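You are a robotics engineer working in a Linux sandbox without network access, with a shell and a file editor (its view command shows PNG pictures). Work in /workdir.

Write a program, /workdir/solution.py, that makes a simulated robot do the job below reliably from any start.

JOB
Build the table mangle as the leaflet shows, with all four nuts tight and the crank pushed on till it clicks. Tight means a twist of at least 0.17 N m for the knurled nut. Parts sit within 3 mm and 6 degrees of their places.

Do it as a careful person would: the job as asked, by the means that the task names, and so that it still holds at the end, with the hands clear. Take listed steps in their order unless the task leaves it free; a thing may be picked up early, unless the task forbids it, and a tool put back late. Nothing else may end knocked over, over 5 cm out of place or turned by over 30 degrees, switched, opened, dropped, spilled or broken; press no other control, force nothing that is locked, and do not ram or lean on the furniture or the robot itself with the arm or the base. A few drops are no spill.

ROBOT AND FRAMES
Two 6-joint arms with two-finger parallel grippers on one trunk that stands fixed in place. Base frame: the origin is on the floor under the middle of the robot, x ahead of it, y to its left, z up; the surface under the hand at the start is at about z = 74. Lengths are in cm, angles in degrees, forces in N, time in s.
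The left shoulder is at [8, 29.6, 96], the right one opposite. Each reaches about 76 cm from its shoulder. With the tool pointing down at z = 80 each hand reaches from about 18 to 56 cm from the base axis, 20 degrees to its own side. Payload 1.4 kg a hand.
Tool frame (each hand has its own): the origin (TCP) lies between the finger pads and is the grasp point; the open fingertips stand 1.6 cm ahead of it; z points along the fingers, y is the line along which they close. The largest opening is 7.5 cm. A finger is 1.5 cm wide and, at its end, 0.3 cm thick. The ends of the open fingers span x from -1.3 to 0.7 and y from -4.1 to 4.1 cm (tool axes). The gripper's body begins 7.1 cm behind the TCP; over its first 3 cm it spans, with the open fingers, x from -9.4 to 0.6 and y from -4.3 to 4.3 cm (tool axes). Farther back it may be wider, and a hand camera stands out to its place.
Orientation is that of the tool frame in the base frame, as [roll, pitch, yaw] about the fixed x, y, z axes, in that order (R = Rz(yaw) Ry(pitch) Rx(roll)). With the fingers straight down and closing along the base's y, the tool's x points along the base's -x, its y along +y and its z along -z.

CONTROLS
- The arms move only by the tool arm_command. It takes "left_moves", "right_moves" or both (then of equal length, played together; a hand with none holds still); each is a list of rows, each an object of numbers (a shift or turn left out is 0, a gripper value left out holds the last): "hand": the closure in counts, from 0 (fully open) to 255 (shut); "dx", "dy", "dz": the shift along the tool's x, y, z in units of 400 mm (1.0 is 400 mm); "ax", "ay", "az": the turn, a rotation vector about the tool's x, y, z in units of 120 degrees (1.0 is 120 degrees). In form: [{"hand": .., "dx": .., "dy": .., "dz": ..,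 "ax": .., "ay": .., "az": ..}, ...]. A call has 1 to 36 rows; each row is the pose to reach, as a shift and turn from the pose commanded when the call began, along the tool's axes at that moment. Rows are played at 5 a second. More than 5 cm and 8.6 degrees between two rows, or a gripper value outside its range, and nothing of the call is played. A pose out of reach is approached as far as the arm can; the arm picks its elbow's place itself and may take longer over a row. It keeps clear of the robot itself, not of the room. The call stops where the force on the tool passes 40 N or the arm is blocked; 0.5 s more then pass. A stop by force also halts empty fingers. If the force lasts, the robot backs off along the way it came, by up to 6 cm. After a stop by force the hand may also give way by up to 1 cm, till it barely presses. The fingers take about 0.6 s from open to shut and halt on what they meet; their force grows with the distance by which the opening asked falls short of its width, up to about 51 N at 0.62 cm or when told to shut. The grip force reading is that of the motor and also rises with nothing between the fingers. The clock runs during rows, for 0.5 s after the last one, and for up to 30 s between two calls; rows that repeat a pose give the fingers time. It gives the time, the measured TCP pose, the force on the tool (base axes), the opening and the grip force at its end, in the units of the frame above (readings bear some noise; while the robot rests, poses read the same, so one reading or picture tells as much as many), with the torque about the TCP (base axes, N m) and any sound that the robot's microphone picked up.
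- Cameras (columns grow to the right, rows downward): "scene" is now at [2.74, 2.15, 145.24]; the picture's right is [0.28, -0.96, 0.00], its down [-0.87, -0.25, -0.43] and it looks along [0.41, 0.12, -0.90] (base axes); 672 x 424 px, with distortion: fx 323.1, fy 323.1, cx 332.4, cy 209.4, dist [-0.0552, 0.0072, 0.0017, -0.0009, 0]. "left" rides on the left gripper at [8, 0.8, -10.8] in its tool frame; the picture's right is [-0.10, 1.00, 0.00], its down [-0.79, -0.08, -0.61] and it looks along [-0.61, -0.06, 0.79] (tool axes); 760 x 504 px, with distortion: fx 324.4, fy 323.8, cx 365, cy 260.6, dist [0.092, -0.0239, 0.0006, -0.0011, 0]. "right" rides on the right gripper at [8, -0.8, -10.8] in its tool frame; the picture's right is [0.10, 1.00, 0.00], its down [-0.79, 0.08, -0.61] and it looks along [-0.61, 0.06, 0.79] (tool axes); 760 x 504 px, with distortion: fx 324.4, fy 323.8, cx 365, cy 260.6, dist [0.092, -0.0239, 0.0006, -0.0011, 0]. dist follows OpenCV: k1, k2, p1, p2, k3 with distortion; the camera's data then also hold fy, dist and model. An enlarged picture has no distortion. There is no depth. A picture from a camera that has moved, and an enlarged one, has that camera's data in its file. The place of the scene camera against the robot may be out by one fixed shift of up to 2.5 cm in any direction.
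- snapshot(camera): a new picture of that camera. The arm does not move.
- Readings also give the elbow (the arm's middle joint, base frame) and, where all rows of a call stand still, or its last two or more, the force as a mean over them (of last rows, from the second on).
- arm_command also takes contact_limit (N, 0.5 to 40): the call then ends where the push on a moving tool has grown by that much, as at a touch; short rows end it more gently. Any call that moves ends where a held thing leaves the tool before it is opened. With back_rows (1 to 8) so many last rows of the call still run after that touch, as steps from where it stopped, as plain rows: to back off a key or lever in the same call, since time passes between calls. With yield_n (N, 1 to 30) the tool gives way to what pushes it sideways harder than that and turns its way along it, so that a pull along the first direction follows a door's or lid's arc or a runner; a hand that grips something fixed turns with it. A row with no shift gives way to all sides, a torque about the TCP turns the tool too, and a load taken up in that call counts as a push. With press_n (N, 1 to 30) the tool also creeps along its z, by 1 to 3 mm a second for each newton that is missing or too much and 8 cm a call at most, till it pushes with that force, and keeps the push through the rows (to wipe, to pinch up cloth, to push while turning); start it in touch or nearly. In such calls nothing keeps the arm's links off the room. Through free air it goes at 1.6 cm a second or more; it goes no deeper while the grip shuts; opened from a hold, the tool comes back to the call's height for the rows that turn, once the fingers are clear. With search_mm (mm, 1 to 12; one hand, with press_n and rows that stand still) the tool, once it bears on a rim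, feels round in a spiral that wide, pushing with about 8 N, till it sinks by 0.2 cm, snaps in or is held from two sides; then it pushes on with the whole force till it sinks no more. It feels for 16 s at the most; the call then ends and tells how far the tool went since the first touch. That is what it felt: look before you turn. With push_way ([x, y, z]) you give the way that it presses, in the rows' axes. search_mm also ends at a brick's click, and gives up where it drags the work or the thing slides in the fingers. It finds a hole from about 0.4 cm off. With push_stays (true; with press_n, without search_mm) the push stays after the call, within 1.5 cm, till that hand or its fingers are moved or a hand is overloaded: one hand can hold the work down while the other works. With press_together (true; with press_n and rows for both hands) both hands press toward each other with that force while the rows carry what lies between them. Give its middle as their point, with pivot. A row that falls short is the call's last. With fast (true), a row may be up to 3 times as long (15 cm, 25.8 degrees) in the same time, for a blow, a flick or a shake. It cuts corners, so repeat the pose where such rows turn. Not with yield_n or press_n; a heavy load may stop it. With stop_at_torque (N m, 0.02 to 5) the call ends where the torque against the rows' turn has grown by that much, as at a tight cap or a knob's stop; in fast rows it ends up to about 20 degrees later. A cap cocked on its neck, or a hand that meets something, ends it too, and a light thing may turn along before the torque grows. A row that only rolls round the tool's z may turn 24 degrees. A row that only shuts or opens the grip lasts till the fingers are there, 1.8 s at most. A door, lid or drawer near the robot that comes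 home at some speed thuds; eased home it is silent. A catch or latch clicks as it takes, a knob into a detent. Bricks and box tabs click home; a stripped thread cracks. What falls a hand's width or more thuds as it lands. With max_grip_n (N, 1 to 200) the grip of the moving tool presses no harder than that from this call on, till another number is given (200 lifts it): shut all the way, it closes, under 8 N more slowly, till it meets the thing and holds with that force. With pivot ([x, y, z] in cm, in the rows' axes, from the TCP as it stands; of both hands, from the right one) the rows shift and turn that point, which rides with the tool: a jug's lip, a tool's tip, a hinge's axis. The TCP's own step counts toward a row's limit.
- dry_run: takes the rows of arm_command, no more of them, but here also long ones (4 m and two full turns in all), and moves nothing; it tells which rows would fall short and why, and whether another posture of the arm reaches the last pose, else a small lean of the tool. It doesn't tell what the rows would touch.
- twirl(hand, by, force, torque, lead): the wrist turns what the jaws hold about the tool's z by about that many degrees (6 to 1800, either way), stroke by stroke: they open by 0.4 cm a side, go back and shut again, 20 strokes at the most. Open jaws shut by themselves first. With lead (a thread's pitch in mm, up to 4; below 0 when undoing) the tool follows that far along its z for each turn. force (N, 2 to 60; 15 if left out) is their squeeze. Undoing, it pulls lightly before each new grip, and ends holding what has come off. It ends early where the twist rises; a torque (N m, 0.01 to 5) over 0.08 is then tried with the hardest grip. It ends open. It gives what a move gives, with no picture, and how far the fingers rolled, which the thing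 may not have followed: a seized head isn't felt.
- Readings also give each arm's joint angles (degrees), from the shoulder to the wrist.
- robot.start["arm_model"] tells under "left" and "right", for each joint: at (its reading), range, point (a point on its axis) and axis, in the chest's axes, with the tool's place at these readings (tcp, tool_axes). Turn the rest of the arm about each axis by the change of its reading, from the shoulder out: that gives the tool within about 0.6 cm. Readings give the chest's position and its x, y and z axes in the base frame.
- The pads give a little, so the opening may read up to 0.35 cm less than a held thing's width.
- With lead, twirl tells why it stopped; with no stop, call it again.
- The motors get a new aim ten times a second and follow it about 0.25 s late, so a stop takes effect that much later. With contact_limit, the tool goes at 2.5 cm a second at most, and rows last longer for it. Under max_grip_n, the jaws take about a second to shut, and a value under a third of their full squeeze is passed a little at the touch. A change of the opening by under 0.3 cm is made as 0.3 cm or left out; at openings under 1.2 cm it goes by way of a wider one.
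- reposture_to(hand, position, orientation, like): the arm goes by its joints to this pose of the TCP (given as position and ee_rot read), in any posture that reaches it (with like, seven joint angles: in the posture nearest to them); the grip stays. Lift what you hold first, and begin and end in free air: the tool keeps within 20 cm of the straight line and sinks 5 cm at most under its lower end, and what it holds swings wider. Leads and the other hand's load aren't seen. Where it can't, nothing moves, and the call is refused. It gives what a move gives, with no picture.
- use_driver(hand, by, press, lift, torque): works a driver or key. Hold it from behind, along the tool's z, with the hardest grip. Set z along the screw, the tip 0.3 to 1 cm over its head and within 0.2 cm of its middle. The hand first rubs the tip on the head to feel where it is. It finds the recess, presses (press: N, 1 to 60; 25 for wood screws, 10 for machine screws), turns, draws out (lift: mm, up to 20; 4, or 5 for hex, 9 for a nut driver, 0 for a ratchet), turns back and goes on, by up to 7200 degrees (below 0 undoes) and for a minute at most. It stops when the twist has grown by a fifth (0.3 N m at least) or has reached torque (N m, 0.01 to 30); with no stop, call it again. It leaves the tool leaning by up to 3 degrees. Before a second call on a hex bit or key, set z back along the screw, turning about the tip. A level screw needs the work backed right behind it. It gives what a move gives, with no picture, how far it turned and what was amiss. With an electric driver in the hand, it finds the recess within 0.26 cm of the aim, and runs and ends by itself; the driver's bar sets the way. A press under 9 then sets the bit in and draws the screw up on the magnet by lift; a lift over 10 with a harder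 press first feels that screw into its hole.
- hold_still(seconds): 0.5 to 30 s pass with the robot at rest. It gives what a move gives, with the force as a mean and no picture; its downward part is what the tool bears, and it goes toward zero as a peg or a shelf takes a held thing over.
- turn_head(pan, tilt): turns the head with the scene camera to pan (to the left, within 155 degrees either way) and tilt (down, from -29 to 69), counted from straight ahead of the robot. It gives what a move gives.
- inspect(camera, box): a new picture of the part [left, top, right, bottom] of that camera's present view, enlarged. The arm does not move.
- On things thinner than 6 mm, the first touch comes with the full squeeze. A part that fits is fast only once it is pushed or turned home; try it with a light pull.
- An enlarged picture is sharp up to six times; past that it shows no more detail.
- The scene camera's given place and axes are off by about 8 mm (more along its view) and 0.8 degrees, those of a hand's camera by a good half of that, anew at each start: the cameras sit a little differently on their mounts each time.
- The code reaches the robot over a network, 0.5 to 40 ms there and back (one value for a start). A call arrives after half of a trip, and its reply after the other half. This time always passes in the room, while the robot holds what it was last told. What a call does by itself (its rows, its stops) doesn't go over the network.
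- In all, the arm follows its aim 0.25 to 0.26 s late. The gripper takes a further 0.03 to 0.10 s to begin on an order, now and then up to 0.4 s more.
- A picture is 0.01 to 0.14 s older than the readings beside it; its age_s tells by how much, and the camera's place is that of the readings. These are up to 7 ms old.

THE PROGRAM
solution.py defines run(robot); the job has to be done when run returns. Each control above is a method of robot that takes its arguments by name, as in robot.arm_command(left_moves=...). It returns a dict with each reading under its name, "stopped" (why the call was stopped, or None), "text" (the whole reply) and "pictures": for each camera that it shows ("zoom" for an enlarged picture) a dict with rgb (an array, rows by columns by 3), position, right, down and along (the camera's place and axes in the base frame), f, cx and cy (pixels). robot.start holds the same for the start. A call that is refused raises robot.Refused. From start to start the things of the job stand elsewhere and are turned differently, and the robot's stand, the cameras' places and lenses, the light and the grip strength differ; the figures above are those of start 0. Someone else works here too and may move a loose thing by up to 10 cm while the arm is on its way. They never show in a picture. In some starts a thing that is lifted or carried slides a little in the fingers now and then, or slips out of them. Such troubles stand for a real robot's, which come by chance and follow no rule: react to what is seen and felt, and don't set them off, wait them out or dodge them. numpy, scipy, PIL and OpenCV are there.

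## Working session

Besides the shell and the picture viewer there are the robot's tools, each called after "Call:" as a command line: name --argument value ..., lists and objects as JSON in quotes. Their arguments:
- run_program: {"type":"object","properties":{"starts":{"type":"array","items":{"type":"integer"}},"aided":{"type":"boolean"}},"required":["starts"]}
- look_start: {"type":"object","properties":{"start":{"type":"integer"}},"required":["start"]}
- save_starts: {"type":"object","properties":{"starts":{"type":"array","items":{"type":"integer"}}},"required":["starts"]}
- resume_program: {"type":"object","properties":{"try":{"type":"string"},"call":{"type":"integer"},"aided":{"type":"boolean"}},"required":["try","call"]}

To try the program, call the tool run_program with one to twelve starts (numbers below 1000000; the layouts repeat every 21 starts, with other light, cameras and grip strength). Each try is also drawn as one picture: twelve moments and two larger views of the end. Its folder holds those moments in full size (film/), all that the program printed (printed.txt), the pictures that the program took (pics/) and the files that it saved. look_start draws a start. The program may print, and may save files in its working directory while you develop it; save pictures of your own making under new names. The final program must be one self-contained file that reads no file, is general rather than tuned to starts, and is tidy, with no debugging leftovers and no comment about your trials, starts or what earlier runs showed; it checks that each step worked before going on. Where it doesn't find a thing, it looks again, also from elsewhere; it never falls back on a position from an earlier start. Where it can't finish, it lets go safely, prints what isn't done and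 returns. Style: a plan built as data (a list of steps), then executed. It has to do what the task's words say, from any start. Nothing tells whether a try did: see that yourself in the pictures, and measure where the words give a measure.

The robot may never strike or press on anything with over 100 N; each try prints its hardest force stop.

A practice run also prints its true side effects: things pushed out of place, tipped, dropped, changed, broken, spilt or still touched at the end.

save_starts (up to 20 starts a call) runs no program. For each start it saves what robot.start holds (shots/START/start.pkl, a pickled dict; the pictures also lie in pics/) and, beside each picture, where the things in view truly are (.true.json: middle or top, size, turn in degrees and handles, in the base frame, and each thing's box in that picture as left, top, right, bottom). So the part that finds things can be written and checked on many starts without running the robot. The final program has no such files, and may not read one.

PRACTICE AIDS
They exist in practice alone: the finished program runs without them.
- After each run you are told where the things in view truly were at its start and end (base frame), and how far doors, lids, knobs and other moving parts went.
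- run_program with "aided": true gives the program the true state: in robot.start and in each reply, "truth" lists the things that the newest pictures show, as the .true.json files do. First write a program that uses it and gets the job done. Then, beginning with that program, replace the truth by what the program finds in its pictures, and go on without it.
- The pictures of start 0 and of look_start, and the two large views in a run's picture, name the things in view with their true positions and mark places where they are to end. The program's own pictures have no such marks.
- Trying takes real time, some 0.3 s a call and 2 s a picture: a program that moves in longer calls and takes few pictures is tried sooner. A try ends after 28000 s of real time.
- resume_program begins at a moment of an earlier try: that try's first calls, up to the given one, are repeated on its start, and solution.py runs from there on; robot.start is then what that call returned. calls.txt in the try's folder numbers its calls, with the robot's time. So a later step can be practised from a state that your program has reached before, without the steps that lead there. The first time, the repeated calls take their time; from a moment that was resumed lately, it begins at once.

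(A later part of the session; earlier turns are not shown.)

```bash
cd /workdir/dev; cat geo.py
```

```text
import copy
import math
import cv2
import numpy as np
from scipy.linalg import block_diag
from scipy.spatial.transform import Rotation

# ---------------------------------------------------------------- poses

def unit(v):
    v = np.asarray(v, float)
    return v / np.maximum(np.linalg.norm(v, axis=-1, keepdims=True), 1e-12)


def rot(v):
    return cv2.Rodrigues(np.array(v, float))[0]


def rvec(R):
    return Rotation.from_matrix(R[..., :3, :3]).as_rotvec()


def pose(R=None, p=(0, 0, 0)):
    T = np.eye(4)
    if R is not None:
        T[:3, :3] = R[:3, :3]
    T[:3, 3] = p
    return T


def shift(x=0., y=0., z=0.):
    return pose(None, (x, y, z))


def turn_x(deg):
    return pose(rot([math.radians(deg), 0, 0]))


def turn_y(deg):
    return pose(rot([0, math.radians(deg), 0]))


def turn_z(deg):
    return pose(rot([0, 0, math.radians(deg)]))


def inv(T):
    out = np.array(T, float)
    out[..., :3, :3] = np.swapaxes(T[..., :3, :3], -1, -2)
    out[..., :3, 3:] = -out[..., :3, :3] @ T[..., :3, 3:]
    return out


def apply(T, X):
    """Points carried by a pose, or by each of a stack of poses."""
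    X = np.asarray(X, float)
    return X @ np.swapaxes(T[..., :3, :3], -1, -2) + (T[..., None, :3, 3] if X.ndim > 1 else T[..., :3, 3])


def twist(v):
    """Pose from a shift (cm) and a rotation vector (rad)."""
    return pose(rot(v[3:6]), v[:3])


def untwist(T):
    return np.concatenate([T[..., :3, 3], rvec(T)], -1)


def adjoint(T):
    """Carries a small twist from the frame T into the frame that T is given in."""
    R = T[:3, :3]
    return np.block([[R, np.cross(T[:3, 3], R.T).T], [np.zeros((3, 3)), R]])


def stiffness(shifts, turns, frame=None):
    """Information of a pose known to within these spreads (cm, degrees) along the axes of a frame set in it."""
    W = np.diag(np.r_[np.broadcast_to(shifts, 3), np.radians(np.broadcast_to(turns, 3))] ** -2.)
    A = np.eye(6) if frame is None else adjoint(inv(frame))
    return A.T @ W @ A


def between(A, B, step, degrees=360.):
    """Evenly spaced poses from A (left out) to B."""
    distance, angle = gap(A, B)
    n = max(1, math.ceil(max(distance / step, angle / degrees)))
    turn, way = rvec(inv(A) @ B), B[:3, 3] - A[:3, 3]
    return np.array([pose(A[:3, :3] @ rot(turn * k / n), A[:3, 3] + way * k / n) for k in range(1, n + 1)])


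def gap(A, B):
    """Distance (cm) and angle (degrees) between two poses."""
    cosine = (np.sum(A[:3, :3] * B[:3, :3]) - 1) / 2
    return float(np.linalg.norm(A[:3, 3] - B[:3, 3])), math.degrees(math.acos(min(1., max(-1., cosine))))


def heading(v):
    return math.degrees(math.atan2(v[1], v[0]))


def wrap(deg):
    return (deg + 180) % 360 - 180


# ---------------------------------------------------------------- shapes

class Solid:
    """Convex body spanned between two polygons with the same number of corners."""

    def __init__(self, a, b, tag='', drawn=True):
        a, b = np.asarray(a, float), np.asarray(b, float)
        n = len(a)
        self.tag, self.drawn, self.corners = tag, drawn, np.vstack([a, b])
        a1, b1 = np.roll(a, -1, 0), np.roll(b, -1, 0)
        normals = unit(np.vstack([np.cross(b1 - a, b - a1), np.cross(a, a1).sum(0), np.cross(b, b1).sum(0)]))
        points = np.vstack([(a + a1 + b + b1) / 4, a.mean(0), b.mean(0)])
        normals *= np.sign(((points - self.corners.mean(0)) * normals).sum(1))[:, None]
        self.planes = np.c_[normals, -(self.corners @ normals.T).max(0)]
        k = np.arange(n)
        self.edges = np.vstack([np.c_[k, (k + 1) % n, k, k * 0 + n],
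                                np.c_[k + n, (k + 1) % n + n, k, k * 0 + n + 1],
                                np.c_[k, k + n, k, (k - 1) % n]])

    def moved(self, T):
        a, b = np.split(apply(T, self.corners), 2)
        return Solid(a, b, self.tag, self.drawn)


def section(outline, axis, at):
    return np.insert(np.asarray(outline, float), axis, at, axis=1)


def prism(outline, axis, lo, hi, tag='', drawn=True):
    return Solid(section(outline, axis, lo), section(outline, axis, hi), tag, drawn)


def rectangle(u0, u1, v0, v1):
    return np.array([(u0, v0), (u1, v0), (u1, v1), (u0, v1)], float)


def box(x0, x1, y0, y1, z0, z1, tag='', drawn=True):
    return prism(rectangle(x0, x1, y0, y1), 2, z0, z1, tag, drawn)


def circle(r, centre=(0, 0), n=32):
    a = np.arange(n) * 2 * np.pi / n
    return np.c_[np.cos(a), np.sin(a)] * r + centre


def rounded(hu, hv, r):
    a = np.radians([q * 90 + k * 15 for q in range(4) for k in range(7)])
    signs = np.repeat([(1, 1), (-1, 1), (-1, -1), (1, -1)], 7, axis=0)
    return signs * (hu - r, hv - r) + np.c_[np.cos(a), np.sin(a)] * r


def cone(axis, centre, r0, r1, lo, hi, tag='', n=32):
    return Solid(section(circle(r0, centre, n), axis, lo), section(circle(r1, centre, n), axis, hi), tag)


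def tube(a, b, r):
    across = np.linalg.svd([b - a])[2][1:]
    return Solid(a + circle(r, n=8) @ across, b + circle(r, n=8) @ across, drawn=False)


def rod(axis, centre, r, lo, hi, tag='', bevel=(0, 0), n=32):
    """Cylinder along an axis as a list of solids, with chamfers at its ends."""
    s = np.sign(hi - lo)
    a, b = lo + s * bevel[0], hi - s * bevel[1]
    out = [cone(axis, centre, r, r, a, b, tag, n)]
    if bevel[0]:
        out.append(cone(axis, centre, r - bevel[0], r, lo, a, tag, n))
    if bevel[1]:
        out.append(cone(axis, centre, r, r - bevel[1], b, hi, tag, n))
    return out


def ring(outline, axis, at):
    points = section(outline, axis, at)
    return np.vstack([points, points[:1]])


class Shape:
    """Union of solids with sample points on its edges; wires are extra lines such as the rims of holes.

    doubt tells how far the edges that show in a picture may lie from these."""

    def __init__(self, solids, wires=(), spacing=0.25, layout=None, doubt=0.08):
        self.solids, self.doubt = solids, doubt
        self.planes = np.vstack([s.planes for s in solids])
        self.first = np.cumsum([0] + [len(s.planes) for s in solids[:-1]])
        self.corners = np.vstack([s.corners for s in solids])
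        self.centres = np.array([s.corners.mean(0) for s in solids])
        self.radii = np.array([np.linalg.norm(s.corners - c, axis=1).max() for s, c in zip(solids, self.centres)])
        self.lo, self.hi = self.corners.min(0), self.corners.max(0)
        self.centre = (self.lo + self.hi) / 2
        self.radius = np.linalg.norm(self.corners - self.centre, axis=1).max()
        segments = [np.hstack([s.corners[s.edges[:, 0]], s.corners[s.edges[:, 1]],
                               s.planes[s.edges[:, 2], :3], s.planes[s.edges[:, 3], :3]]) for s in solids if s.drawn]
        segments += [np.hstack([w[:-1], w[1:], np.zeros((len(w) - 1, 6))]) for w in wires]
        tags = [s.tag for s in solids if s.drawn] + ['wire'] * len(wires)
        tags = np.repeat(tags, [len(s) for s in segments])
        segments = np.vstack(segments) if segments else np.zeros((0, 12))
        a, b, n1, n2 = np.split(segments, 4, axis=1)
        if layout is None:
            length = np.linalg.norm(b - a, axis=1)
            marks = np.arange(spacing / 2, length.sum(), spacing)
            index = np.searchsorted(np.cumsum(length), marks)
            long = np.nonzero(length > 1.5 * spacing)[0]
            counts = np.round(length[long] / spacing).astype(int)
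            short = length[index] <= 1.5 * spacing
            along = np.r_[1 - (np.cumsum(length)[index] - marks)[short] / length[index[short]],
                          np.concatenate([(np.arange(c) + 0.5) / c for c in counts] + [[]])]
            index = np.r_[index[short], np.repeat(long, counts)]
            keep = self._exposed(a[index] + along[:, None] * (b - a)[index], unit(b - a)[index], n1[index], n2[index])
            layout = index[keep], along[keep]
        self.layout = index, along = layout
        self.points = a[index] + along[:, None] * (b - a)[index]
        self.tangents, self.n1, self.n2, self.tags = unit(b - a)[index], n1[index], n2[index], tags[index]
        self.wire = ~self.n1.any(1)
        self.smooth = (self.n1 * self.n2).sum(1) > 0.93

    def _exposed(self, points, tangents, n1, n2):
        """Edge samples that are neither buried nor on a flat seam between two solids."""
        keep = np.ones(len(points), bool)
        smooth = (n1 * n2).sum(1) > 0.93
        keep[smooth] = self.distance(points[smooth] + 0.004 * n1[smooth]) > 0
        sharp = np.nonzero(n1.any(1) & ~smooth)[0]
        u, v = n1[sharp], np.cross(tangents[sharp], n1[sharp])
        filled = sum(self.distance(points[sharp] + 0.02 * (math.cos(a) * u + math.sin(a) * v)) < 0
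                     for a in (np.arange(24) + 0.5) * np.pi / 12)
        keep[sharp] = (np.abs(filled - 12) > 1) & (filled < 23)
        return keep

    def distance(self, X):
        """Lower bound of the distance from points to the shape, negative inside."""
        if not len(X):
            return np.zeros(0)
        return np.maximum.reduceat(X @ self.planes[:, :3].T + self.planes[:, 3], self.first, axis=1).min(1)

    def blocks(self, X, eye, grow=-0.015):
        """Which of the points are hidden from the eye by this shape."""
        hidden = np.zeros(len(X), bool)
        ray = eye - X
        reach = (ray * ray).sum(1)
        for solid, centre, radius in zip(self.solids, self.centres, self.radii):
            t = np.clip(((centre - X) * ray).sum(1) / reach, 0, 1)
            near = np.nonzero((np.linalg.norm(X + t[:, None] * ray - centre, axis=1) < radius + abs(grow)) & ~hidden)[0]
            if len(near):
                d = X[near] @ solid.planes[:, :3].T + solid.planes[:, 3] - grow
                rate = ray[near] @ solid.planes[:, :3].T
                rate[rate == 0] = 1e-12
                t = -d / rate
                hidden[near] = np.where(rate < 0, t, 0).max(1).clip(0) < np.where(rate > 0, t, 1).min(1).clip(None, 1)
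        return hidden

    def outline(self, eye):
        """Indices of the edge samples in sight of the eye, and which of them lie on a silhouette."""
        view = eye - self.points
        f1, f2 = (view * self.n1).sum(1) > 0, (view * self.n2).sum(1) > 0
        index = np.nonzero(self.wire | (f1 != f2) | (f1 & f2 & ~self.smooth))[0]
        index = index[~self.blocks(self.points[index], eye)]
        return index, (f1 != f2)[index]


# ---------------------------------------------------------------- pictures

class View:
    """A picture without lens distortion and the pose of its camera."""

    def __init__(self, picture, T=None):
        self.rgb = np.ascontiguousarray(picture['rgb'])
        self.f, self.c = float(picture['f']), np.array([picture['cx'], picture['cy']], float)
        self.size = np.array(self.rgb.shape[1::-1])
        self.valid = np.ones(self.rgb.shape[:2], np.uint8)
        if picture.get('dist') is not None:
            K = np.array([[self.f, 0, self.c[0]], [0, picture.get('fy', self.f), self.c[1]], [0, 0, 1]])
            straight = np.array([[self.f, 0, self.c[0]], [0, self.f, self.c[1]], [0, 0, 1]])
            maps = cv2.initUndistortRectifyMap(K, np.array(picture['dist'], float), None, straight,
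                                               tuple(map(int, self.size)), cv2.CV_32FC1)
            self.rgb = cv2.remap(self.rgb, *maps, cv2.INTER_LINEAR, borderMode=cv2.BORDER_REPLICATE)
            self.valid = cv2.remap(self.valid, *maps, cv2.INTER_NEAREST)
        axes = np.array([picture['right'], picture['down'], picture['along']], float).T
        self.T = pose(Rotation.from_matrix(axes).as_matrix(), picture['position']) if T is None else T
        self.glare = cv2.blur(self.rgb, (5, 5))[..., :2].min(2) > 248
        self.cover, self.tool, self._smoothed = [], None, {}

    def shrunk(self, factor):
        """The same view with fewer pixels."""
        if factor > 0.9:
            return self
        size = tuple(int(n) for n in self.size * factor)
        ratio, out = np.array(size) / self.size, copy.copy(self)
        out.rgb, out.valid, glare = (cv2.resize(a, size, interpolation=cv2.INTER_AREA)
                                     for a in (self.rgb, self.valid, self.glare.astype(np.uint8)))
        out.f, out.c, out.size = self.f * ratio.mean(), (self.c + 0.5) * ratio - 0.5, np.array(size)
        out.glare, out._smoothed = glare > 0, {}
        return out

    def pixels(self, Y):
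        """Pixels of points given in the camera's frame."""
        return Y[..., :2] / np.maximum(Y[..., 2:], 0.3) * self.f + self.c

    def project(self, X):
        return self.pixels(apply(inv(self.T), X))

    def inside(self, uv, border=2):
        ok = ((uv >= border) & (uv < self.size - 1 - border)).all(-1)
        ij = np.clip(uv, 0, self.size - 1).astype(int)
        return ok & (self.valid[ij[..., 1], ij[..., 0]] > 0)

    def on_plane(self, uv, z):
        """Where the rays of pixels meet the level plane at height z."""
        uv = np.asarray(uv, float)
        ray = np.concatenate([(uv - self.c) / self.f, np.ones(uv.shape[:-1] + (1,))], -1) @ self.T[:3, :3].T
        return self.T[:3, 3] + ray * ((z - self.T[2, 3]) / np.minimum(ray[..., 2:], -1e-3))

    def tones(self, blur):
        """Log brightness and two log colour ratios, smoothed."""
        if blur not in self._smoothed:
            log = np.log(cv2.GaussianBlur(self.rgb.astype(np.float32), (0, 0), blur) + 14)
            mix = np.array([[0.35, 0.45, 0.2], [1.1, -1.1, 0], [0.45, 0.45, -0.9]], np.float32)
            self._smoothed[blur] = log @ mix.T
        return self._smoothed[blur]

    def mask(self, shape, T):
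        """Silhouette of a shape at the pose T."""
        out = np.zeros(self.rgb.shape[:2], np.uint8)
        M = inv(self.T) @ T
        for solid in shape.solids:
            Y = apply(M, solid.corners)
            if Y[:, 2].max() > 0.5:
                cv2.fillConvexPoly(out, cv2.convexHull(np.round(self.pixels(Y) * 8).astype(np.int32)), 1, shift=3)
        return out


def sample(image, uv):
    uv = uv.astype(np.float32)
    return cv2.remap(image, uv[..., 0], uv[..., 1], cv2.INTER_LINEAR, borderMode=cv2.BORDER_REPLICATE)


def in_sight(view, shape, T, cover=(), most=500):
    """The edge samples of a shape that show in a view, and which of them lie on a silhouette."""
    M = inv(view.T) @ T
    index, contour = shape.outline(inv(M)[:3, 3])
    Y = apply(M, shape.points[index])
    uv = view.pixels(Y)
    step = view.pixels(Y + 0.05 * shape.tangents[index] @ M[:3, :3].T) - uv
    k = np.nonzero((Y[:, 2] > 2) & view.inside(uv) & (np.linalg.norm(step, axis=1) * Y[:, 2] > 0.01 * view.f))[0]
    k = k[::1 + len(k) // (4 * most)]
    for other, U, grow in list(cover) + [c for c in view.cover if c[0] is not shape]:
        k = k[~other.blocks(apply(inv(U) @ T, shape.points[index[k]]), apply(inv(U), view.T[:3, 3]), grow)]
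    if len(k) > most:
        k = k[np.linspace(0, len(k) - 1, most).astype(int)]
    return index[k], contour[k]


class Trace:
    """The edges of a shape that are in sight in one view, each with the image edges found across it."""

    def __init__(self, view, shape, T, reach, shown=None):
        M = inv(view.T) @ T
        index, self.contour = shown or in_sight(view, shape, T)
        self.view, self.reach, self.doubt, self.points, self.n = view, reach, shape.doubt, shape.points[index], len(index)
        Y = apply(M, self.points)
        self.uv = view.pixels(Y)
        if not self.n:
            return
        along = unit(view.pixels(Y + 0.05 * shape.tangents[index] @ M[:3, :3].T) - self.uv)
        self.normal = along[:, ::-1] * (1, -1)
        self.scale = view.f / np.median(Y[:, 2])
        pitch = max(1., reach * self.scale / 24)
        half = max(3, int(reach * self.scale / pitch) + 2)
        offsets = np.arange(-half, half + 1) * pitch
        grid = self.uv[:, None] + offsets[None, :, None] * self.normal[:, None]
        image = view.tones(0.9 if pitch < 1.6 else 1.8 if pitch < 3.2 else 3.5)
        profile = sum(sample(image, grid + s * 2.2 * pitch * along[:, None]) for s in (-1, 0, 1)) / 3
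        slope = np.linalg.norm(profile[:, 2:] - profile[:, :-2], axis=2)
        a, b, c = slope[:, :-2], slope[:, 1:-1], slope[:, 2:]
        peak = np.where((b > a) & (b >= c), b, 0)
        best = np.argsort(-peak, axis=1)[:, :5]
        fraction = 0.5 * (a - c) / np.minimum(a - 2 * b + c, -1e-6)
        self.found = offsets[2:-2][best] + pitch * np.take_along_axis(fraction, best, 1).clip(-0.5, 0.5)
        strength = np.take_along_axis(peak, best, 1)
        self.strength = strength ** 2 / (strength ** 2 + 0.12 ** 2)

    def offsets(self, M):
        """How far each sample lies across its edge when the shape is at M in the camera's frame."""
        Y = apply(M, self.points)
        return ((self.view.pixels(Y) - self.uv) * self.normal).sum(1), Y

    def match(self, offsets, sigma):
        """Soft assignment: residual (pixels) and weight of each sample."""
        residual = self.found - offsets[:, None]
        w = self.strength * np.exp(-0.5 * (residual / sigma) ** 2)
        total = w.sum(1)
        return (w * residual).sum(1) / (total + 1e-9), total / (total + 0.12)

    def jacobian(self, M, Y):
        """Change of the offsets with a small motion of the shape in its own frame."""
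        g = np.c_[self.normal, -(self.normal * Y[:, :2]).sum(1) / Y[:, 2]] * (self.view.f / Y[:, 2:]) @ M[:3, :3]
        return np.c_[g, np.cross(self.points, g)]

    def equations(self, T, width):
        """Normal equations for a small motion of the shape in its own frame, from the edges within a share of the reach."""
        M, sigma = inv(self.view.T) @ T, max(1., width * self.reach * self.scale)
        offsets, Y = self.offsets(M)
        residual, weight = self.match(offsets, sigma)
        weight, J = weight * min(1., 40 / self.n) / (sigma ** 2 + (self.doubt * self.scale) ** 2), self.jacobian(M, Y)
        return J.T @ (J * weight[:, None]), J.T @ (weight * residual)

    def support(self, T, tolerance):
        """For each sample, how well an image edge bears it out (0 to 1)."""
        residual = self.found - self.offsets(inv(self.view.T) @ T)[0][:, None]
        return (self.strength * np.exp(-0.5 * (residual / max(1., tolerance * self.scale)) ** 2)).max(1)


WIDTHS = (0.6, 0.45, 0.35, 0.25, 0.2)


def fit_pose(views, shape, T, reaches, prior, cover=(), most=500):
    """Slides the shape's edges onto the image edges. prior is (pose, 6x6 information in the shape's frame)."""
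    anchor, hold = prior
    for count, reach in enumerate(reaches):
        if count % 2 == 0:
            shown = [in_sight(view, shape, T, cover, most) for view in views]
        traces = [Trace(view, shape, T, reach, s) for view, s in zip(views, shown) if len(s[0]) > 5]
        for width in WIDTHS:
            information, pull = hold, hold @ untwist(inv(T) @ anchor)
            for H, g in (trace.equations(T, width) for trace in traces):
                information, pull = information + H, pull + g
            T = T @ twist(np.linalg.solve(information, pull))
    return T, information


def edge_score(views, shape, T, tolerance, cover=(), most=500):
    """Mean support of the shape's visible edges, silhouettes counting double."""
    total, count = 0., 1e-9
    for view in views:
        t = Trace(view, shape, T, 2.5 * tolerance, in_sight(view, shape, T, cover, most))
        if t.n:
            weights = 0.5 + 0.5 * t.contour
            total, count = total + weights @ t.support(T, tolerance), count + weights.sum()
    return total / count


class Bundle:
    """Bodies that are fitted to several views together. Each hangs on another one by a soft tie; body 0 stands still."""

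    def __init__(self):
        self.ties, self.places, self.cameras, self.shapes, self.sights = [(0, np.eye(4), np.eye(6))], [np.eye(4)], [], [], []

    def add(self, base, anchor, hold, shape=None, cover=(), views=None):
        """Adds a body that is expected at some pose in its base. Returns its number."""
        self.ties.append((base, anchor, hold))
        self.places.append(anchor)
        if shape:
            self.shapes.append((len(self.places) - 1, shape, cover, views))
        return len(self.places) - 1

    def carry(self, view, body):
        """Lets the camera of a view ride on a body."""
        self.cameras.append((view, body, inv(self.pose(body)) @ view.T))

    def pose(self, k):
        return self.pose(self.ties[k][0]) @ self.places[k] if k else np.eye(4)

    def motion(self, k):
        """How a body moves, in its own frame, with small changes of all the places."""
        own = np.eye(6, 6 * len(self.places), 6 * k)
        return own + adjoint(inv(self.places[k])) @ self.motion(self.ties[k][0]) if k else 0 * own

    def arrange(self, places):
        self.places = list(places)
        for view, body, mount in self.cameras:
            view.T = self.pose(body) @ mount

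    def strains(self):
        """For each tie, the way back to its anchor and its pull."""
        ways = [untwist(inv(place) @ anchor) for place, (_, anchor, _) in zip(self.places, self.ties)]
        return np.concatenate(ways), np.concatenate([hold @ way for way, (_, _, hold) in zip(ways, self.ties)])

    def watch(self, most):
        """Works out which edges are in sight."""
        self.sights = [(body, shape, view, carrier, in_sight(view, shape, self.pose(body), cover, most))
                       for body, shape, cover, views in self.shapes for view, carrier, _ in self.cameras if views is None or view in views]

    def traces(self, reach):
        return [(body, carrier, Trace(view, shape, self.pose(body), reach, shown))
                for body, shape, view, carrier, shown in self.sights if len(shown[0]) > 5]

    def fit(self, reaches):
        for reach in reaches:
            traces = self.traces(reach)
            for width in WIDTHS:
                information, pull = block_diag(*(hold for _, _, hold in self.ties)), self.strains()[1]
                for body, carrier, trace in traces:
                    T = self.pose(body)
                    H, g = trace.equations(T, width)
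                    J = self.motion(body) - adjoint(inv(T) @ self.pose(carrier)) @ self.motion(carrier)
                    information, pull = information + J.T @ H @ J, pull + J.T @ g
                steps = np.linalg.solve(information, pull).reshape(-1, 6)
                self.arrange(place @ twist(step) for place, step in zip(self.places, steps))

    def merit(self, tolerance):
        """The support of all edges in sight, less the strain of the ties."""
        support = sum(t.support(self.pose(body), tolerance).sum() * min(1., 40 / t.n) for body, _, t in self.traces(2.5 * tolerance))
        return support - np.dot(*self.strains()) / 2
```

```bash
cd /workdir/dev; cat see.py find.py
```

```text
from arm import *

# ---------------------------------------------------------------- finding things in pictures

# Least and greatest brightness, redness, yellowness and hue of each paint, counted from those of the table.
PAINTS = {'table': ((-0.9, -0.07, -0.09, -9), (0.6, 0.045, 0.055, 9)),
          'red': ((-1.9, 0.62, 0.2, 0), (0, 1.5, 0.8, 0.8)),
          'black': ((-3, -0.1, -0.15, -9), (-0.6, 0.28, 0.28, 9)),
          'steel': ((-3, -0.1, -0.15, -9), (-0.42, 0.24, 0.3, 9)),
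          'cream': ((-0.7, 0, 0.04, 0), (0.7, 0.22, 0.32, 9)),
          'white': ((-0.6, 0.015, 0.025, 0), (0.7, 0.19, 0.21, 9)),
          'pine': ((-0.5, 0.12, 0.28, 0), (0.5, 0.35, 0.56, 9)),
          'oak': ((-0.9, 0.3, 0.4, 1.1), (0.2, 0.55, 0.75, 2)),
          'brown': ((-2, 0.25, 0.2, 0.74), (-0.25, 0.7, 0.8, 1.2)),
          'brass': ((-2, -0.1, 0.48, 1.9), (0.6, 0.75, 2.5, 99))}
PALE = ('table', 'white', 'cream')


def level(T):
    """x, y and yaw of a pose."""
    return np.array([T[0, 3], T[1, 3], heading(T[:, 0])])


def on_table(place):
    return shift(place[0], place[1], TABLE) @ turn_z(place[2])


def raised(T, height):
    return shift(z=height) @ T


def at_height(view, shape, T, height):
    """A pose slid along the line of sight till the shape's middle is at some height."""
    ray = apply(T, shape.centre) - view.T[:3, 3]
    return shift(*ray * ((height - view.T[2, 3]) / ray[2] - 1)) @ T


def best_fit(views, shape, starts, hold, tolerance, cover=(), keep=6, fine=0.06):
    """Fits a shape from the most promising starting poses. Returns the score, the pose and its information."""
    if len(starts) > keep:
        starts = sorted(starts, key=lambda T: -edge_score(views, shape, T, tolerance, cover, 120))[:keep]
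    reaches = np.geomspace(3 * tolerance, 2.5 * fine, 4)
    fits = [fit_pose(views, shape, T, reaches, (T, hold), cover, 300)[0] for T in starts]
    k = int(np.argmax([edge_score(views, shape, T, fine, cover) for T in fits])) if len(fits) > 1 else 0
    T, information = fit_pose(views, shape, fits[k], (2.5 * fine, 1.7 * fine), (starts[k], hold), cover, 900)
    return edge_score(views, shape, T, fine, cover), T, information


def stitch(wide, pictures, f=880.):
    """One sharp view from enlarged parts of a wide picture, evened out in brightness."""
    views, whole = [View(p) for p in pictures], View(wide)
    lo = np.min([-v.c * f / v.f for v in views], 0)
    size = tuple(int(n) for n in np.max([(v.size - 1 - v.c) * f / v.f for v in views], 0) - lo)
    total, weight = np.zeros(size[::-1] + (3,), np.float32), np.zeros(size[::-1], np.float32)
    glare = np.zeros(size[::-1], bool)
    for v in views:
        uv = np.stack(np.meshgrid(*[np.arange(10, n - 10, 6.) for n in v.size]), -1)
        a = sample(cv2.blur(v.rgb, (7, 7)), uv) + 1.
        b = sample(cv2.blur(whole.rgb, (3, 3)), (uv - v.c) * whole.f / v.f + whole.c) + 1.
        usable = (np.maximum(a, b).max(-1) < 245) & (a.min(-1) > 40)
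        gain = np.float32(0.85 * (np.median((b / a)[usable], 0) if usable.sum() > 50 else 1))
        M = np.c_[np.eye(2) * f / v.f, -lo - v.c * f / v.f]
        inset = cv2.distanceTransform(np.pad(v.valid[1:-1, 1:-1], 1), cv2.DIST_L1, 3)
        w = cv2.warpAffine(inset.clip(0, 20) ** 2, M, size)
        total += cv2.warpAffine(v.rgb, M, size, flags=cv2.INTER_CUBIC, borderMode=cv2.BORDER_REPLICATE) * w[..., None] * gain
        weight += w
        glare |= cv2.warpAffine(v.glare.astype(np.uint8), M, size) > 0
    rgb = (total / np.maximum(weight, 1e-3)[..., None]).clip(0, 255).astype(np.uint8)
    view = View(dict(pictures[0], rgb=rgb, f=f, cx=-lo[0], cy=-lo[1]))
    view.valid, view.glare = (weight > 0.5).astype(np.uint8), glare
    return view


def table_grid(step, lo=(-25, -75), hi=(105, 115)):
    x, y = np.meshgrid(np.arange(lo[0], hi[0], step), np.arange(lo[1], hi[1], step), indexing='ij')
    return np.stack([x, y, 0 * x + TABLE], -1)


def lookup(image, uv):
    ij = np.round(uv).astype(int)
    return image[..., np.clip(ij[..., 1], 0, image.shape[-2] - 1), np.clip(ij[..., 0], 0, image.shape[-1] - 1)]


class Scan:
    """A view made ready for searching: colours against the table's, and edges sorted by direction."""

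    def __init__(self, view, region, tint=None):
        """region holds points that lie mostly on the table; tint is the table's colour in this camera, if known."""
        self.view, self.eye = view, view.T[:3, 3]
        self.hidden = view.valid == 0
        for shape, T, _ in view.cover:
            self.hide(shape, T, 4)
        uv = view.project(region)
        uv = uv[view.inside(uv) & ~lookup(self.hidden, uv)]
        tones = lookup(view.tones(1.2).transpose(2, 0, 1), uv).T if len(uv) > 30 else view.tones(1.2)[::4, ::4].reshape(-1, 3)
        bright = np.percentile(tones[:, 0], 80)
        tones = tones[tones[:, 0] >= bright - 0.7]
        bare = tones[tones[:, 2] <= (np.percentile(tones[:, 2], 10) if tint is None else tint[1]) + 0.05]
        self.white = np.median(bare, 0) if len(bare) > 0.04 * len(tones) else np.r_[bright + 0.15, tint]
        if tint is not None:
            self.white[1:] = (self.white[1:] + tint) / 2
        tones = view.tones(1.2) - self.white
        self.tones = np.dstack([tones, tones[..., 2] / np.maximum(tones[..., 1], 0.1)])
        self._paints, self._ridges = {}, {}

    def hide(self, shape, T, grow=2):
        self.hidden |= cv2.dilate(self.view.mask(shape, T), disc(grow)) > 0

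    def scale(self, point):
        """Pixels per centimetre at a point."""
        return self.view.f / max(3., apply(inv(self.view.T), point)[2])

    def paint(self, name):
        if name not in self._paints:
            mask = (cv2.inRange(self.tones, *PAINTS[name]) > 0) | (self.view.glare & (name in PALE))
            if name == 'steel':
                width = int(5 * self.scale(self.view.on_plane(self.view.size / 2, TABLE)))
                mask &= cv2.morphologyEx(self.tones[..., 0].copy(), cv2.MORPH_BLACKHAT, np.ones((width, width))) > 0.35
            self._paints[name] = mask
        return self._paints[name]

    def keep_to(self, outline):
        """Hides what lies beyond an outline on the table."""
        size = self.view.size
        uv = np.stack(np.meshgrid(np.arange(0, size[0], 4.), np.arange(0, size[1], 4.)), -1)
        beyond = inset(outline, self.view.on_plane(uv + 1.5, TABLE)) < 0.4
        self.hidden |= beyond.repeat(4, 0).repeat(4, 1)[:size[1], :size[0]]

    def ridges(self, pixels):
        """For eight directions, the strength of the best edge within so many pixels."""
        pixels = max(1, round(pixels))
        if pixels not in self._ridges:
            image = self.view.tones(1.2)
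            gx, gy = cv2.Sobel(image, -1, 1, 0, scale=0.25), cv2.Sobel(image, -1, 0, 1, scale=0.25)
            xx, yy, xy = (gx * gx).sum(2), (gy * gy).sum(2), (gx * gy).sum(2)
            strength, angle = (xx + yy) / (xx + yy + 0.1 ** 2), np.arctan2(2 * xy, xx - yy)
            self._ridges[pixels] = np.array([
                cv2.dilate((255 * strength * np.maximum(np.cos(angle - k * np.pi / 4), 0) ** 2).astype(np.uint8), disc(pixels))
                for k in range(8)])
        return self._ridges[pixels]

    def table(self):
        """The outline of the table's top, as far as it shows."""
        grid = table_grid(0.5)
        uv = self.view.project(grid)
        bare = lookup(self.paint('table') & ~self.hidden, uv) & self.view.inside(uv)
        _, labels, sizes, _ = cv2.connectedComponentsWithStats(cv2.morphologyEx(bare.astype(np.uint8), cv2.MORPH_OPEN, disc(3)))
        areas = np.r_[0, sizes[1:, cv2.CC_STAT_AREA]]
        near = np.unique(labels[cv2.dilate((labels == np.argmax(areas)).astype(np.uint8), np.ones((81, 81))) > 0])
        return cv2.convexHull(grid[np.isin(labels, near[areas[near] > 400])][:, :2].astype(np.float32))[:, 0]

    def candidates(self, kind, spots, tolerance, count, tip):
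        """The poses of a kind, standing on some spots, whose outline and paint agree best with the picture."""
        view, shape, found = self.view, kind.shape, []
        paint = np.where(self.hidden, 0.55, self.paint(kind.paint)).astype(np.float32)
        solids = [s for s in shape.solids if s.tag not in ('shaft', 'handle', 'stud', 'spacer', 'peg')]
        rng = np.random.default_rng(0)
        weights = np.array([np.prod(np.sort(np.ptp(s.corners, axis=0))[1:]) for s in solids])
        inner = np.array([0.3 * s.corners.mean(0) + 0.7 * rng.dirichlet(np.full(len(s.corners), 0.1)) @ s.corners
                          for s in rng.choice(solids, 24, p=weights / weights.sum())])
        patches = np.unique(np.floor(spots[:, :2] / max(10, shape.radius)), axis=0, return_inverse=True)[1].ravel()
        for rest in kind.rests:
            for yaw in kind.yaws(rest, min(20., math.degrees(1.6 * tolerance / shape.radius))):
                R = set_down(shape, tip @ turn_z(yaw) @ rest)
                share = lookup(paint, view.project(spots[:, None] + apply(R, inner))).mean(1)
                for patch in np.unique(patches[share > 0.5]):
                    k = np.nonzero((share > 0.5) & (patches == patch))[0]
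                    middle = spots[k].mean(0)
                    index = shape.outline(apply(inv(R), self.eye - middle))[0]
                    index = index[np.linspace(0, len(index) - 1, 70).astype(int)]
                    points = apply(R, shape.points[index])
                    step = view.project(middle + points + 0.05 * shape.tangents[index] @ R[:3, :3].T) - view.project(middle + points)
                    direction = np.round(np.arctan2(step[:, 0], -step[:, 1]) * 8 / np.pi).astype(int) % 8
                    ij = np.clip(view.project(spots[k, None] + points).round(), 0, view.size - 1).astype(int)
                    edges = self.ridges(tolerance * self.scale(spots.mean(0)))[direction, ij[..., 1], ij[..., 0]] / 255
                    score = np.where(self.hidden[ij[..., 1], ij[..., 0]], 0.4, edges).mean(1) * (0.5 + share[k] / 2)
                    if kind.small:
                        uv = view.project(middle + points)
                        rays = circle(1, n=16)
                        rim = uv[np.argmax(uv @ rays.T, 0)] + rays * 0.45 * self.scale(middle) - view.project(middle)
                        score *= 1 - 0.8 * lookup(paint, view.project(spots[k, None]) + rim).mean(1)
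                    found += [(score[i], shift(*spots[k[i]]) @ R) for i in np.argsort(-score)[:1 if kind.small else 2]]
        chosen = []
        for _, T in sorted(found, key=lambda f: -f[0]):
            if len(chosen) < count and not any(likeness(kind, T, U) < 3.5 * tolerance for U in chosen):
                chosen.append(T)
        return chosen

    def agreement(self, kind, T, tolerance):
        """How well a kind at a pose explains the edges and the paint in the picture (0 to 1), and how much of it shows."""
        view, shape = self.view, kind.shape
        M, t = inv(view.T) @ T, Trace(view, shape, T, 2.5 * tolerance)
        whole = len(shape.outline(inv(M)[:3, 3])[0])
        if t.n < 10:
            return 0., 0.
        shown = ~lookup(self.hidden, t.uv)
        weights = (0.5 + 0.5 * t.contour) * shown
        edges = weights @ t.support(T, tolerance) / max(weights.sum(), 1.)
        mask = view.mask(shape, T)
        x, y, w, h = cv2.boundingRect(cv2.dilate(mask, np.ones((31, 31))))
        mask, paint, open_ = (a[y:y + h, x:x + w] for a in (mask, self.paint(kind.paint), ~self.hidden))
        within, rim = (mask > 0) & open_, (cv2.dilate(mask, disc(min(15, 0.5 * t.scale))) > mask) & open_
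        fill, spill = paint[within].sum() / (within.sum() + 1), paint[rim].sum() / (rim.sum() + 1)
        return edges ** (0.6 if kind is PAN else 1) * min(1., fill / 0.6) * max(0., 1 - 1.5 * spill * kind.small), shown.mean() * min(1., t.n / min(whole, 500))

    def best(self, kind, spots, tolerance, count, tip=np.eye(4), height=0.1, tilt=0.5):
        """Things of a kind that may stand on some spots, the likeliest first."""
        things = []
        for T in self.candidates(kind, spots, tolerance, count, tip):
            hold = stiffness((1 + height, 1 + height, height), (tilt, tilt, 10), pose(T[:3, :3].T, kind.shape.centre))
            fine = max(0.04, 1.1 / self.scale(T[:3, 3]))
            T = best_fit([self.view], kind.shape, [T], hold, tolerance * 0.7, fine=fine)[1]
            score, shown = self.agreement(kind, T, fine)
            things.append(Thing(kind, T, score * min(1., 0.4 + shown) if shown > 0.25 else 0.))
        return sorted(things, key=lambda t: -t.score)

    def blobs(self, paint):
        """Places where a patch of some paint stands that may be a small part."""
        mask = self.paint(paint) & ~self.hidden
        mask = cv2.morphologyEx(cv2.morphologyEx(mask.astype(np.uint8), cv2.MORPH_CLOSE, disc(2)), cv2.MORPH_OPEN, disc(2.5))
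        depth = cv2.GaussianBlur(cv2.distanceTransform(mask, cv2.DIST_L2, 3), (0, 0), 2)
        peaks = np.argwhere((depth == cv2.dilate(depth, disc(8))) & (depth > 2))
        peaks = peaks[np.argsort(-depth[tuple(peaks.T)])]
        out = []
        for (v, u), point in zip(peaks, self.view.on_plane(peaks[:, ::-1], TABLE + 1.3)):
            if 0.22 < depth[v, u] / self.scale(point) < 2 and all(np.linalg.norm(point - other) > 1.9 for other in out):
                out.append(point)
        return out[:14]


def true_level(view, things):
    """The pose of a camera, corrected in height and tilt so that some things lie flat on the table."""
    eye = shift(*view.T[:3, 3])
    information, pull = stiffness((0.01, 0.01, 2), (1, 1, 0.01)), np.zeros(6)
    for thing in things:
        T, known = fit_pose([view], thing.shape, thing.T, (0.5, 0.3, 0.2), (thing.T, stiffness(3, 5)), most=900)
        rest = min((on_table(level(T @ inv(R))) @ R for R in thing.kind.rests), key=lambda U: gap(U, T)[1])
        upright = adjoint(pose(rest))[2:5]
        weight = np.linalg.inv(upright @ np.linalg.inv(known) @ upright.T + np.diag([0.08, 0.004, 0.004]) ** 2)
        J = upright @ adjoint(inv(T) @ eye)
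        information, pull = information + J.T @ weight @ J, pull + J.T @ weight @ upright @ untwist(inv(T) @ rest)
    return eye @ twist(np.linalg.solve(information, pull)) @ inv(eye) @ view.T


def inset(outline, points):
    """How far points lie inside a convex outline."""
    sides = unit(np.roll(outline, -1, 0) - outline)
    normals = sides[:, ::-1] * (-1, 1)
    normals *= np.sign(normals[0] @ (outline.mean(0) - outline[0]))
    return (points[..., :2] @ normals.T - (outline * normals).sum(1)).min(-1)


def seat_misread(view, T):
    """Whether the shading of a wooden bearing shows its round seat on the face that the pose has flat, or the other way."""
    eye = apply(inv(T), view.T[:3, 3])
    ys, height = np.linspace(-0.62, 0.62, 13), WOOD_HEIGHT * (eye[2] > 0)
    if abs(unit(eye - (0, 0, height))[2]) < 0.45:
        return False
    patch = np.array([[(x, y, height) for x in np.linspace(-0.8, 0.8, 9)] for y in ys])
    light = np.log(sample(view.rgb.sum(2, dtype=np.float32), view.project(apply(T, patch))).mean(1) + 10)
    bend = np.std(light - np.polyval(np.polyfit(ys, light, 1), ys))
    trace('seat', height, bend * 100, light.std() * 100)  #DEV
    return bend < 0.012 and light.std() < 0.06 if height else bend > 0.035


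def likeness(kind, A, B):
    """How far apart the corners of a kind lie in two poses, its symmetry allowed for."""
    corners = np.array([kind.shape.lo, kind.shape.hi, np.r_[kind.shape.lo[0], kind.shape.hi[1:]]])
    return np.linalg.norm(apply(A @ kind.turns, corners) - apply(B, corners), axis=2).max(1).min()
from see import *

# ---------------------------------------------------------------- what is where

TABLE_MIDDLE = table_grid(1, (30, -20), (62, 65)).reshape(-1, 3)
ON_CRADLE = 0.9


class Stock:
    """The things that have been found, and the table that they lie on."""

    def __init__(self):
        self.things, self.outline = [], None
        self.grid = table_grid(1.)
        self.seen = np.zeros(self.grid.shape[:2], bool)

    def of_kind(self, *kinds):
        return [t for t in self.things if t.kind in kinds]

    def missing(self, kinds=PARTS):
        return [kind for kind in kinds if len(self.of_kind(kind)) < kind.count]

    @property
    def frame(self):
        return self.of_kind(FRAME)[0]

    def set_frame(self, T):
        self.frame.T = T
        for thing in self.things:
            if thing.place is not None:
                thing.T = T @ thing.place

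    def carry(self, T):
        """Moves the whole map."""
        for thing in self.things:
            thing.T = T @ thing.T
        self.outline = apply(T, section(self.outline, 2, TABLE))[:, :2]

    def cover(self, thing):
        """The things that may hide parts of a thing."""
        return [(t.shape, t.T, 0.05) for t in self.things
                if t is not thing and np.linalg.norm(t.centre - thing.centre) < t.shape.radius + thing.shape.radius + 12]

    def ground(self, points):
        """Points set down on the table, or on the flat things that lie there."""
        out = np.array(points, float)
        out[..., 2] = TABLE
        for thing in self.of_kind(PEG_BOARD, BOARD, CRADLE, FRAME):
            if thing.place is None:
                corners = thing.shape.solids[0].corners
                over = (np.abs(apply(inv(thing.T), out)[..., :2]) < corners.max(0)[:2]).all(-1)
                out[..., 2] = np.where(over, np.maximum(out[..., 2], thing.T[2, 3] + corners[:, 2].max()), out[..., 2])
        return out

    def screen(self, scan, *without):
        """Hides the known things in a scan, but for the flat ones that others may lie on."""
        for thing in self.things:
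            if thing not in without and (thing.kind not in (BOARD, PEG_BOARD) or thing.place is not None):
                scan.hide(thing.shape, thing.T, 0.25 * scan.scale(thing.centre))

    def find_large(self, scan, kind, height=0.1):
        """Adds the missing things of one kind that a scan shows."""
        step = 1.4 if kind is LEAFLET else 0.7
        spots = table_grid(step).reshape(-1, 3)
        spots = spots[inset(self.outline, spots) > -3]
        uv = scan.view.project(spots + (0, 0, 1 if kind is FRAME else kind.shape.centre[2]))
        reach = 3 * scan.scale(scan.view.on_plane(scan.view.size / 2, TABLE)) if kind in (CRANK, RAIL) else 3
        painted = cv2.morphologyEx((scan.paint(kind.paint) & ~scan.hidden).astype(np.uint8), cv2.MORPH_OPEN, disc(2.5))
        spots = spots[(lookup(cv2.dilate(painted, np.ones((int(2 * reach),) * 2)), uv) > 0) & scan.view.inside(uv, -100)]
        if kind in (DRIVE_ROLLER, TOP_ROLLER):
            spots = spots + (0, 0, ON_CRADLE)
        found = scan.best(kind, spots, 0.7 * step, 7 + kind.count, height=height) if len(spots) else []
        trace('large', kind.name, *[t.score for t in found[:4]])  #DEV
        for thing in found:
            apart = all(np.linalg.norm(thing.centre - t.centre) > 4 for t in self.things if t.kind is not CRADLE)
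            if kind in self.missing([kind]) and thing.score > 0.3 and apart:
                self.things.append(thing)
                if kind not in (BOARD, PEG_BOARD):
                    scan.hide(thing.shape, thing.T, 0.25 * scan.scale(thing.centre))
                if kind is TOP_ROLLER and self.of_kind(DRIVE_ROLLER) and self.missing([CRADLE]):
                    middle = (thing.T[:3, 3] + self.of_kind(DRIVE_ROLLER)[0].T[:3, 3]) / 2
                    self.things.append(Thing(CRADLE, on_table([middle[0], middle[1], heading(thing.T[:, 0])])))
                    scan.hide(CRADLE.shape, self.things[-1].T, 0.8 * scan.scale(middle))

    def sunk(self, thing):
        """How deep a thing reaches into the table or the flat things on it."""
        points = apply(thing.T, thing.shape.points[::7])
        flats = [t for t in self.of_kind(PEG_BOARD, BOARD) if t.place is None]
        return max([TABLE - points[:, 2].min()] + [-t.shape.distance(apply(inv(t.T), points)).min() for t in flats])

    def identify(self, scan, paint, point, spread, count=3):
        """The small part of some paint that fits best near a point: lying level, or else tipped on an edge."""
        steps = np.arange(-spread, spread + 0.01, 0.2)
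        spots = self.ground(point + np.array([(a, b, 0) for a in steps for b in steps]))
        around = section(circle(1.8 + spread / 2), 2, 0)
        uphill = (self.ground(point + around)[:, 2] - TABLE) @ around
        found = []
        for kind in [kind for kind in PARTS if kind.small and kind.paint == paint]:
            for height in np.unique(spots[:, 2].round(1)):
                found += [(t.score, t) for t in scan.best(kind, spots[spots[:, 2].round(1) == height], 0.2, count, height=0.01, tilt=0.3)]
            if np.linalg.norm(uphill) > 0.5 and kind is not SPRING and max(found, default=(0,), key=lambda f: f[0])[0] < 0.72:
                for angle in (14, 30):
                    tip = pose(rot(unit(np.cross(uphill, (0, 0, 1))) * math.radians(angle)))
                    found += [(t.score - 0.06, t) for t in scan.best(kind, spots * (1, 1, 0) + (0, 0, TABLE), 0.2, count, tip, 0.1, 10)]
        return max(found, key=lambda f: f[0] - 0.15 * (self.sunk(f[1]) > 0.35), default=(0, None))[1]

    def find_small(self, scan, enlarge=None):
        """Adds the missing small parts that a scan shows; enlarge gives a closer scan of a place."""
        found = []
        for paint in sorted({kind.paint for kind in self.missing() if kind.small}):
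            for point in scan.blobs(paint):
                thing = self.identify(scan, paint, point, 1.)
                if thing and thing.score > 0.15 and enlarge:
                    thing = self.identify(enlarge(thing.centre), paint, thing.centre, 0.6, 3)
                found += [thing] if thing else []
        found.sort(key=lambda t: -t.score)
        trace('small', *['%s %.2f' % (t.kind.name[:3], t.score) for t in found])  #DEV
        for thing in found:
            apart = all(np.linalg.norm(thing.centre - t.centre) > 1.7 for t in self.things if t.kind.small)
            if self.missing([thing.kind]) and thing.score > 0.3 and apart:
                self.things.append(thing)
```

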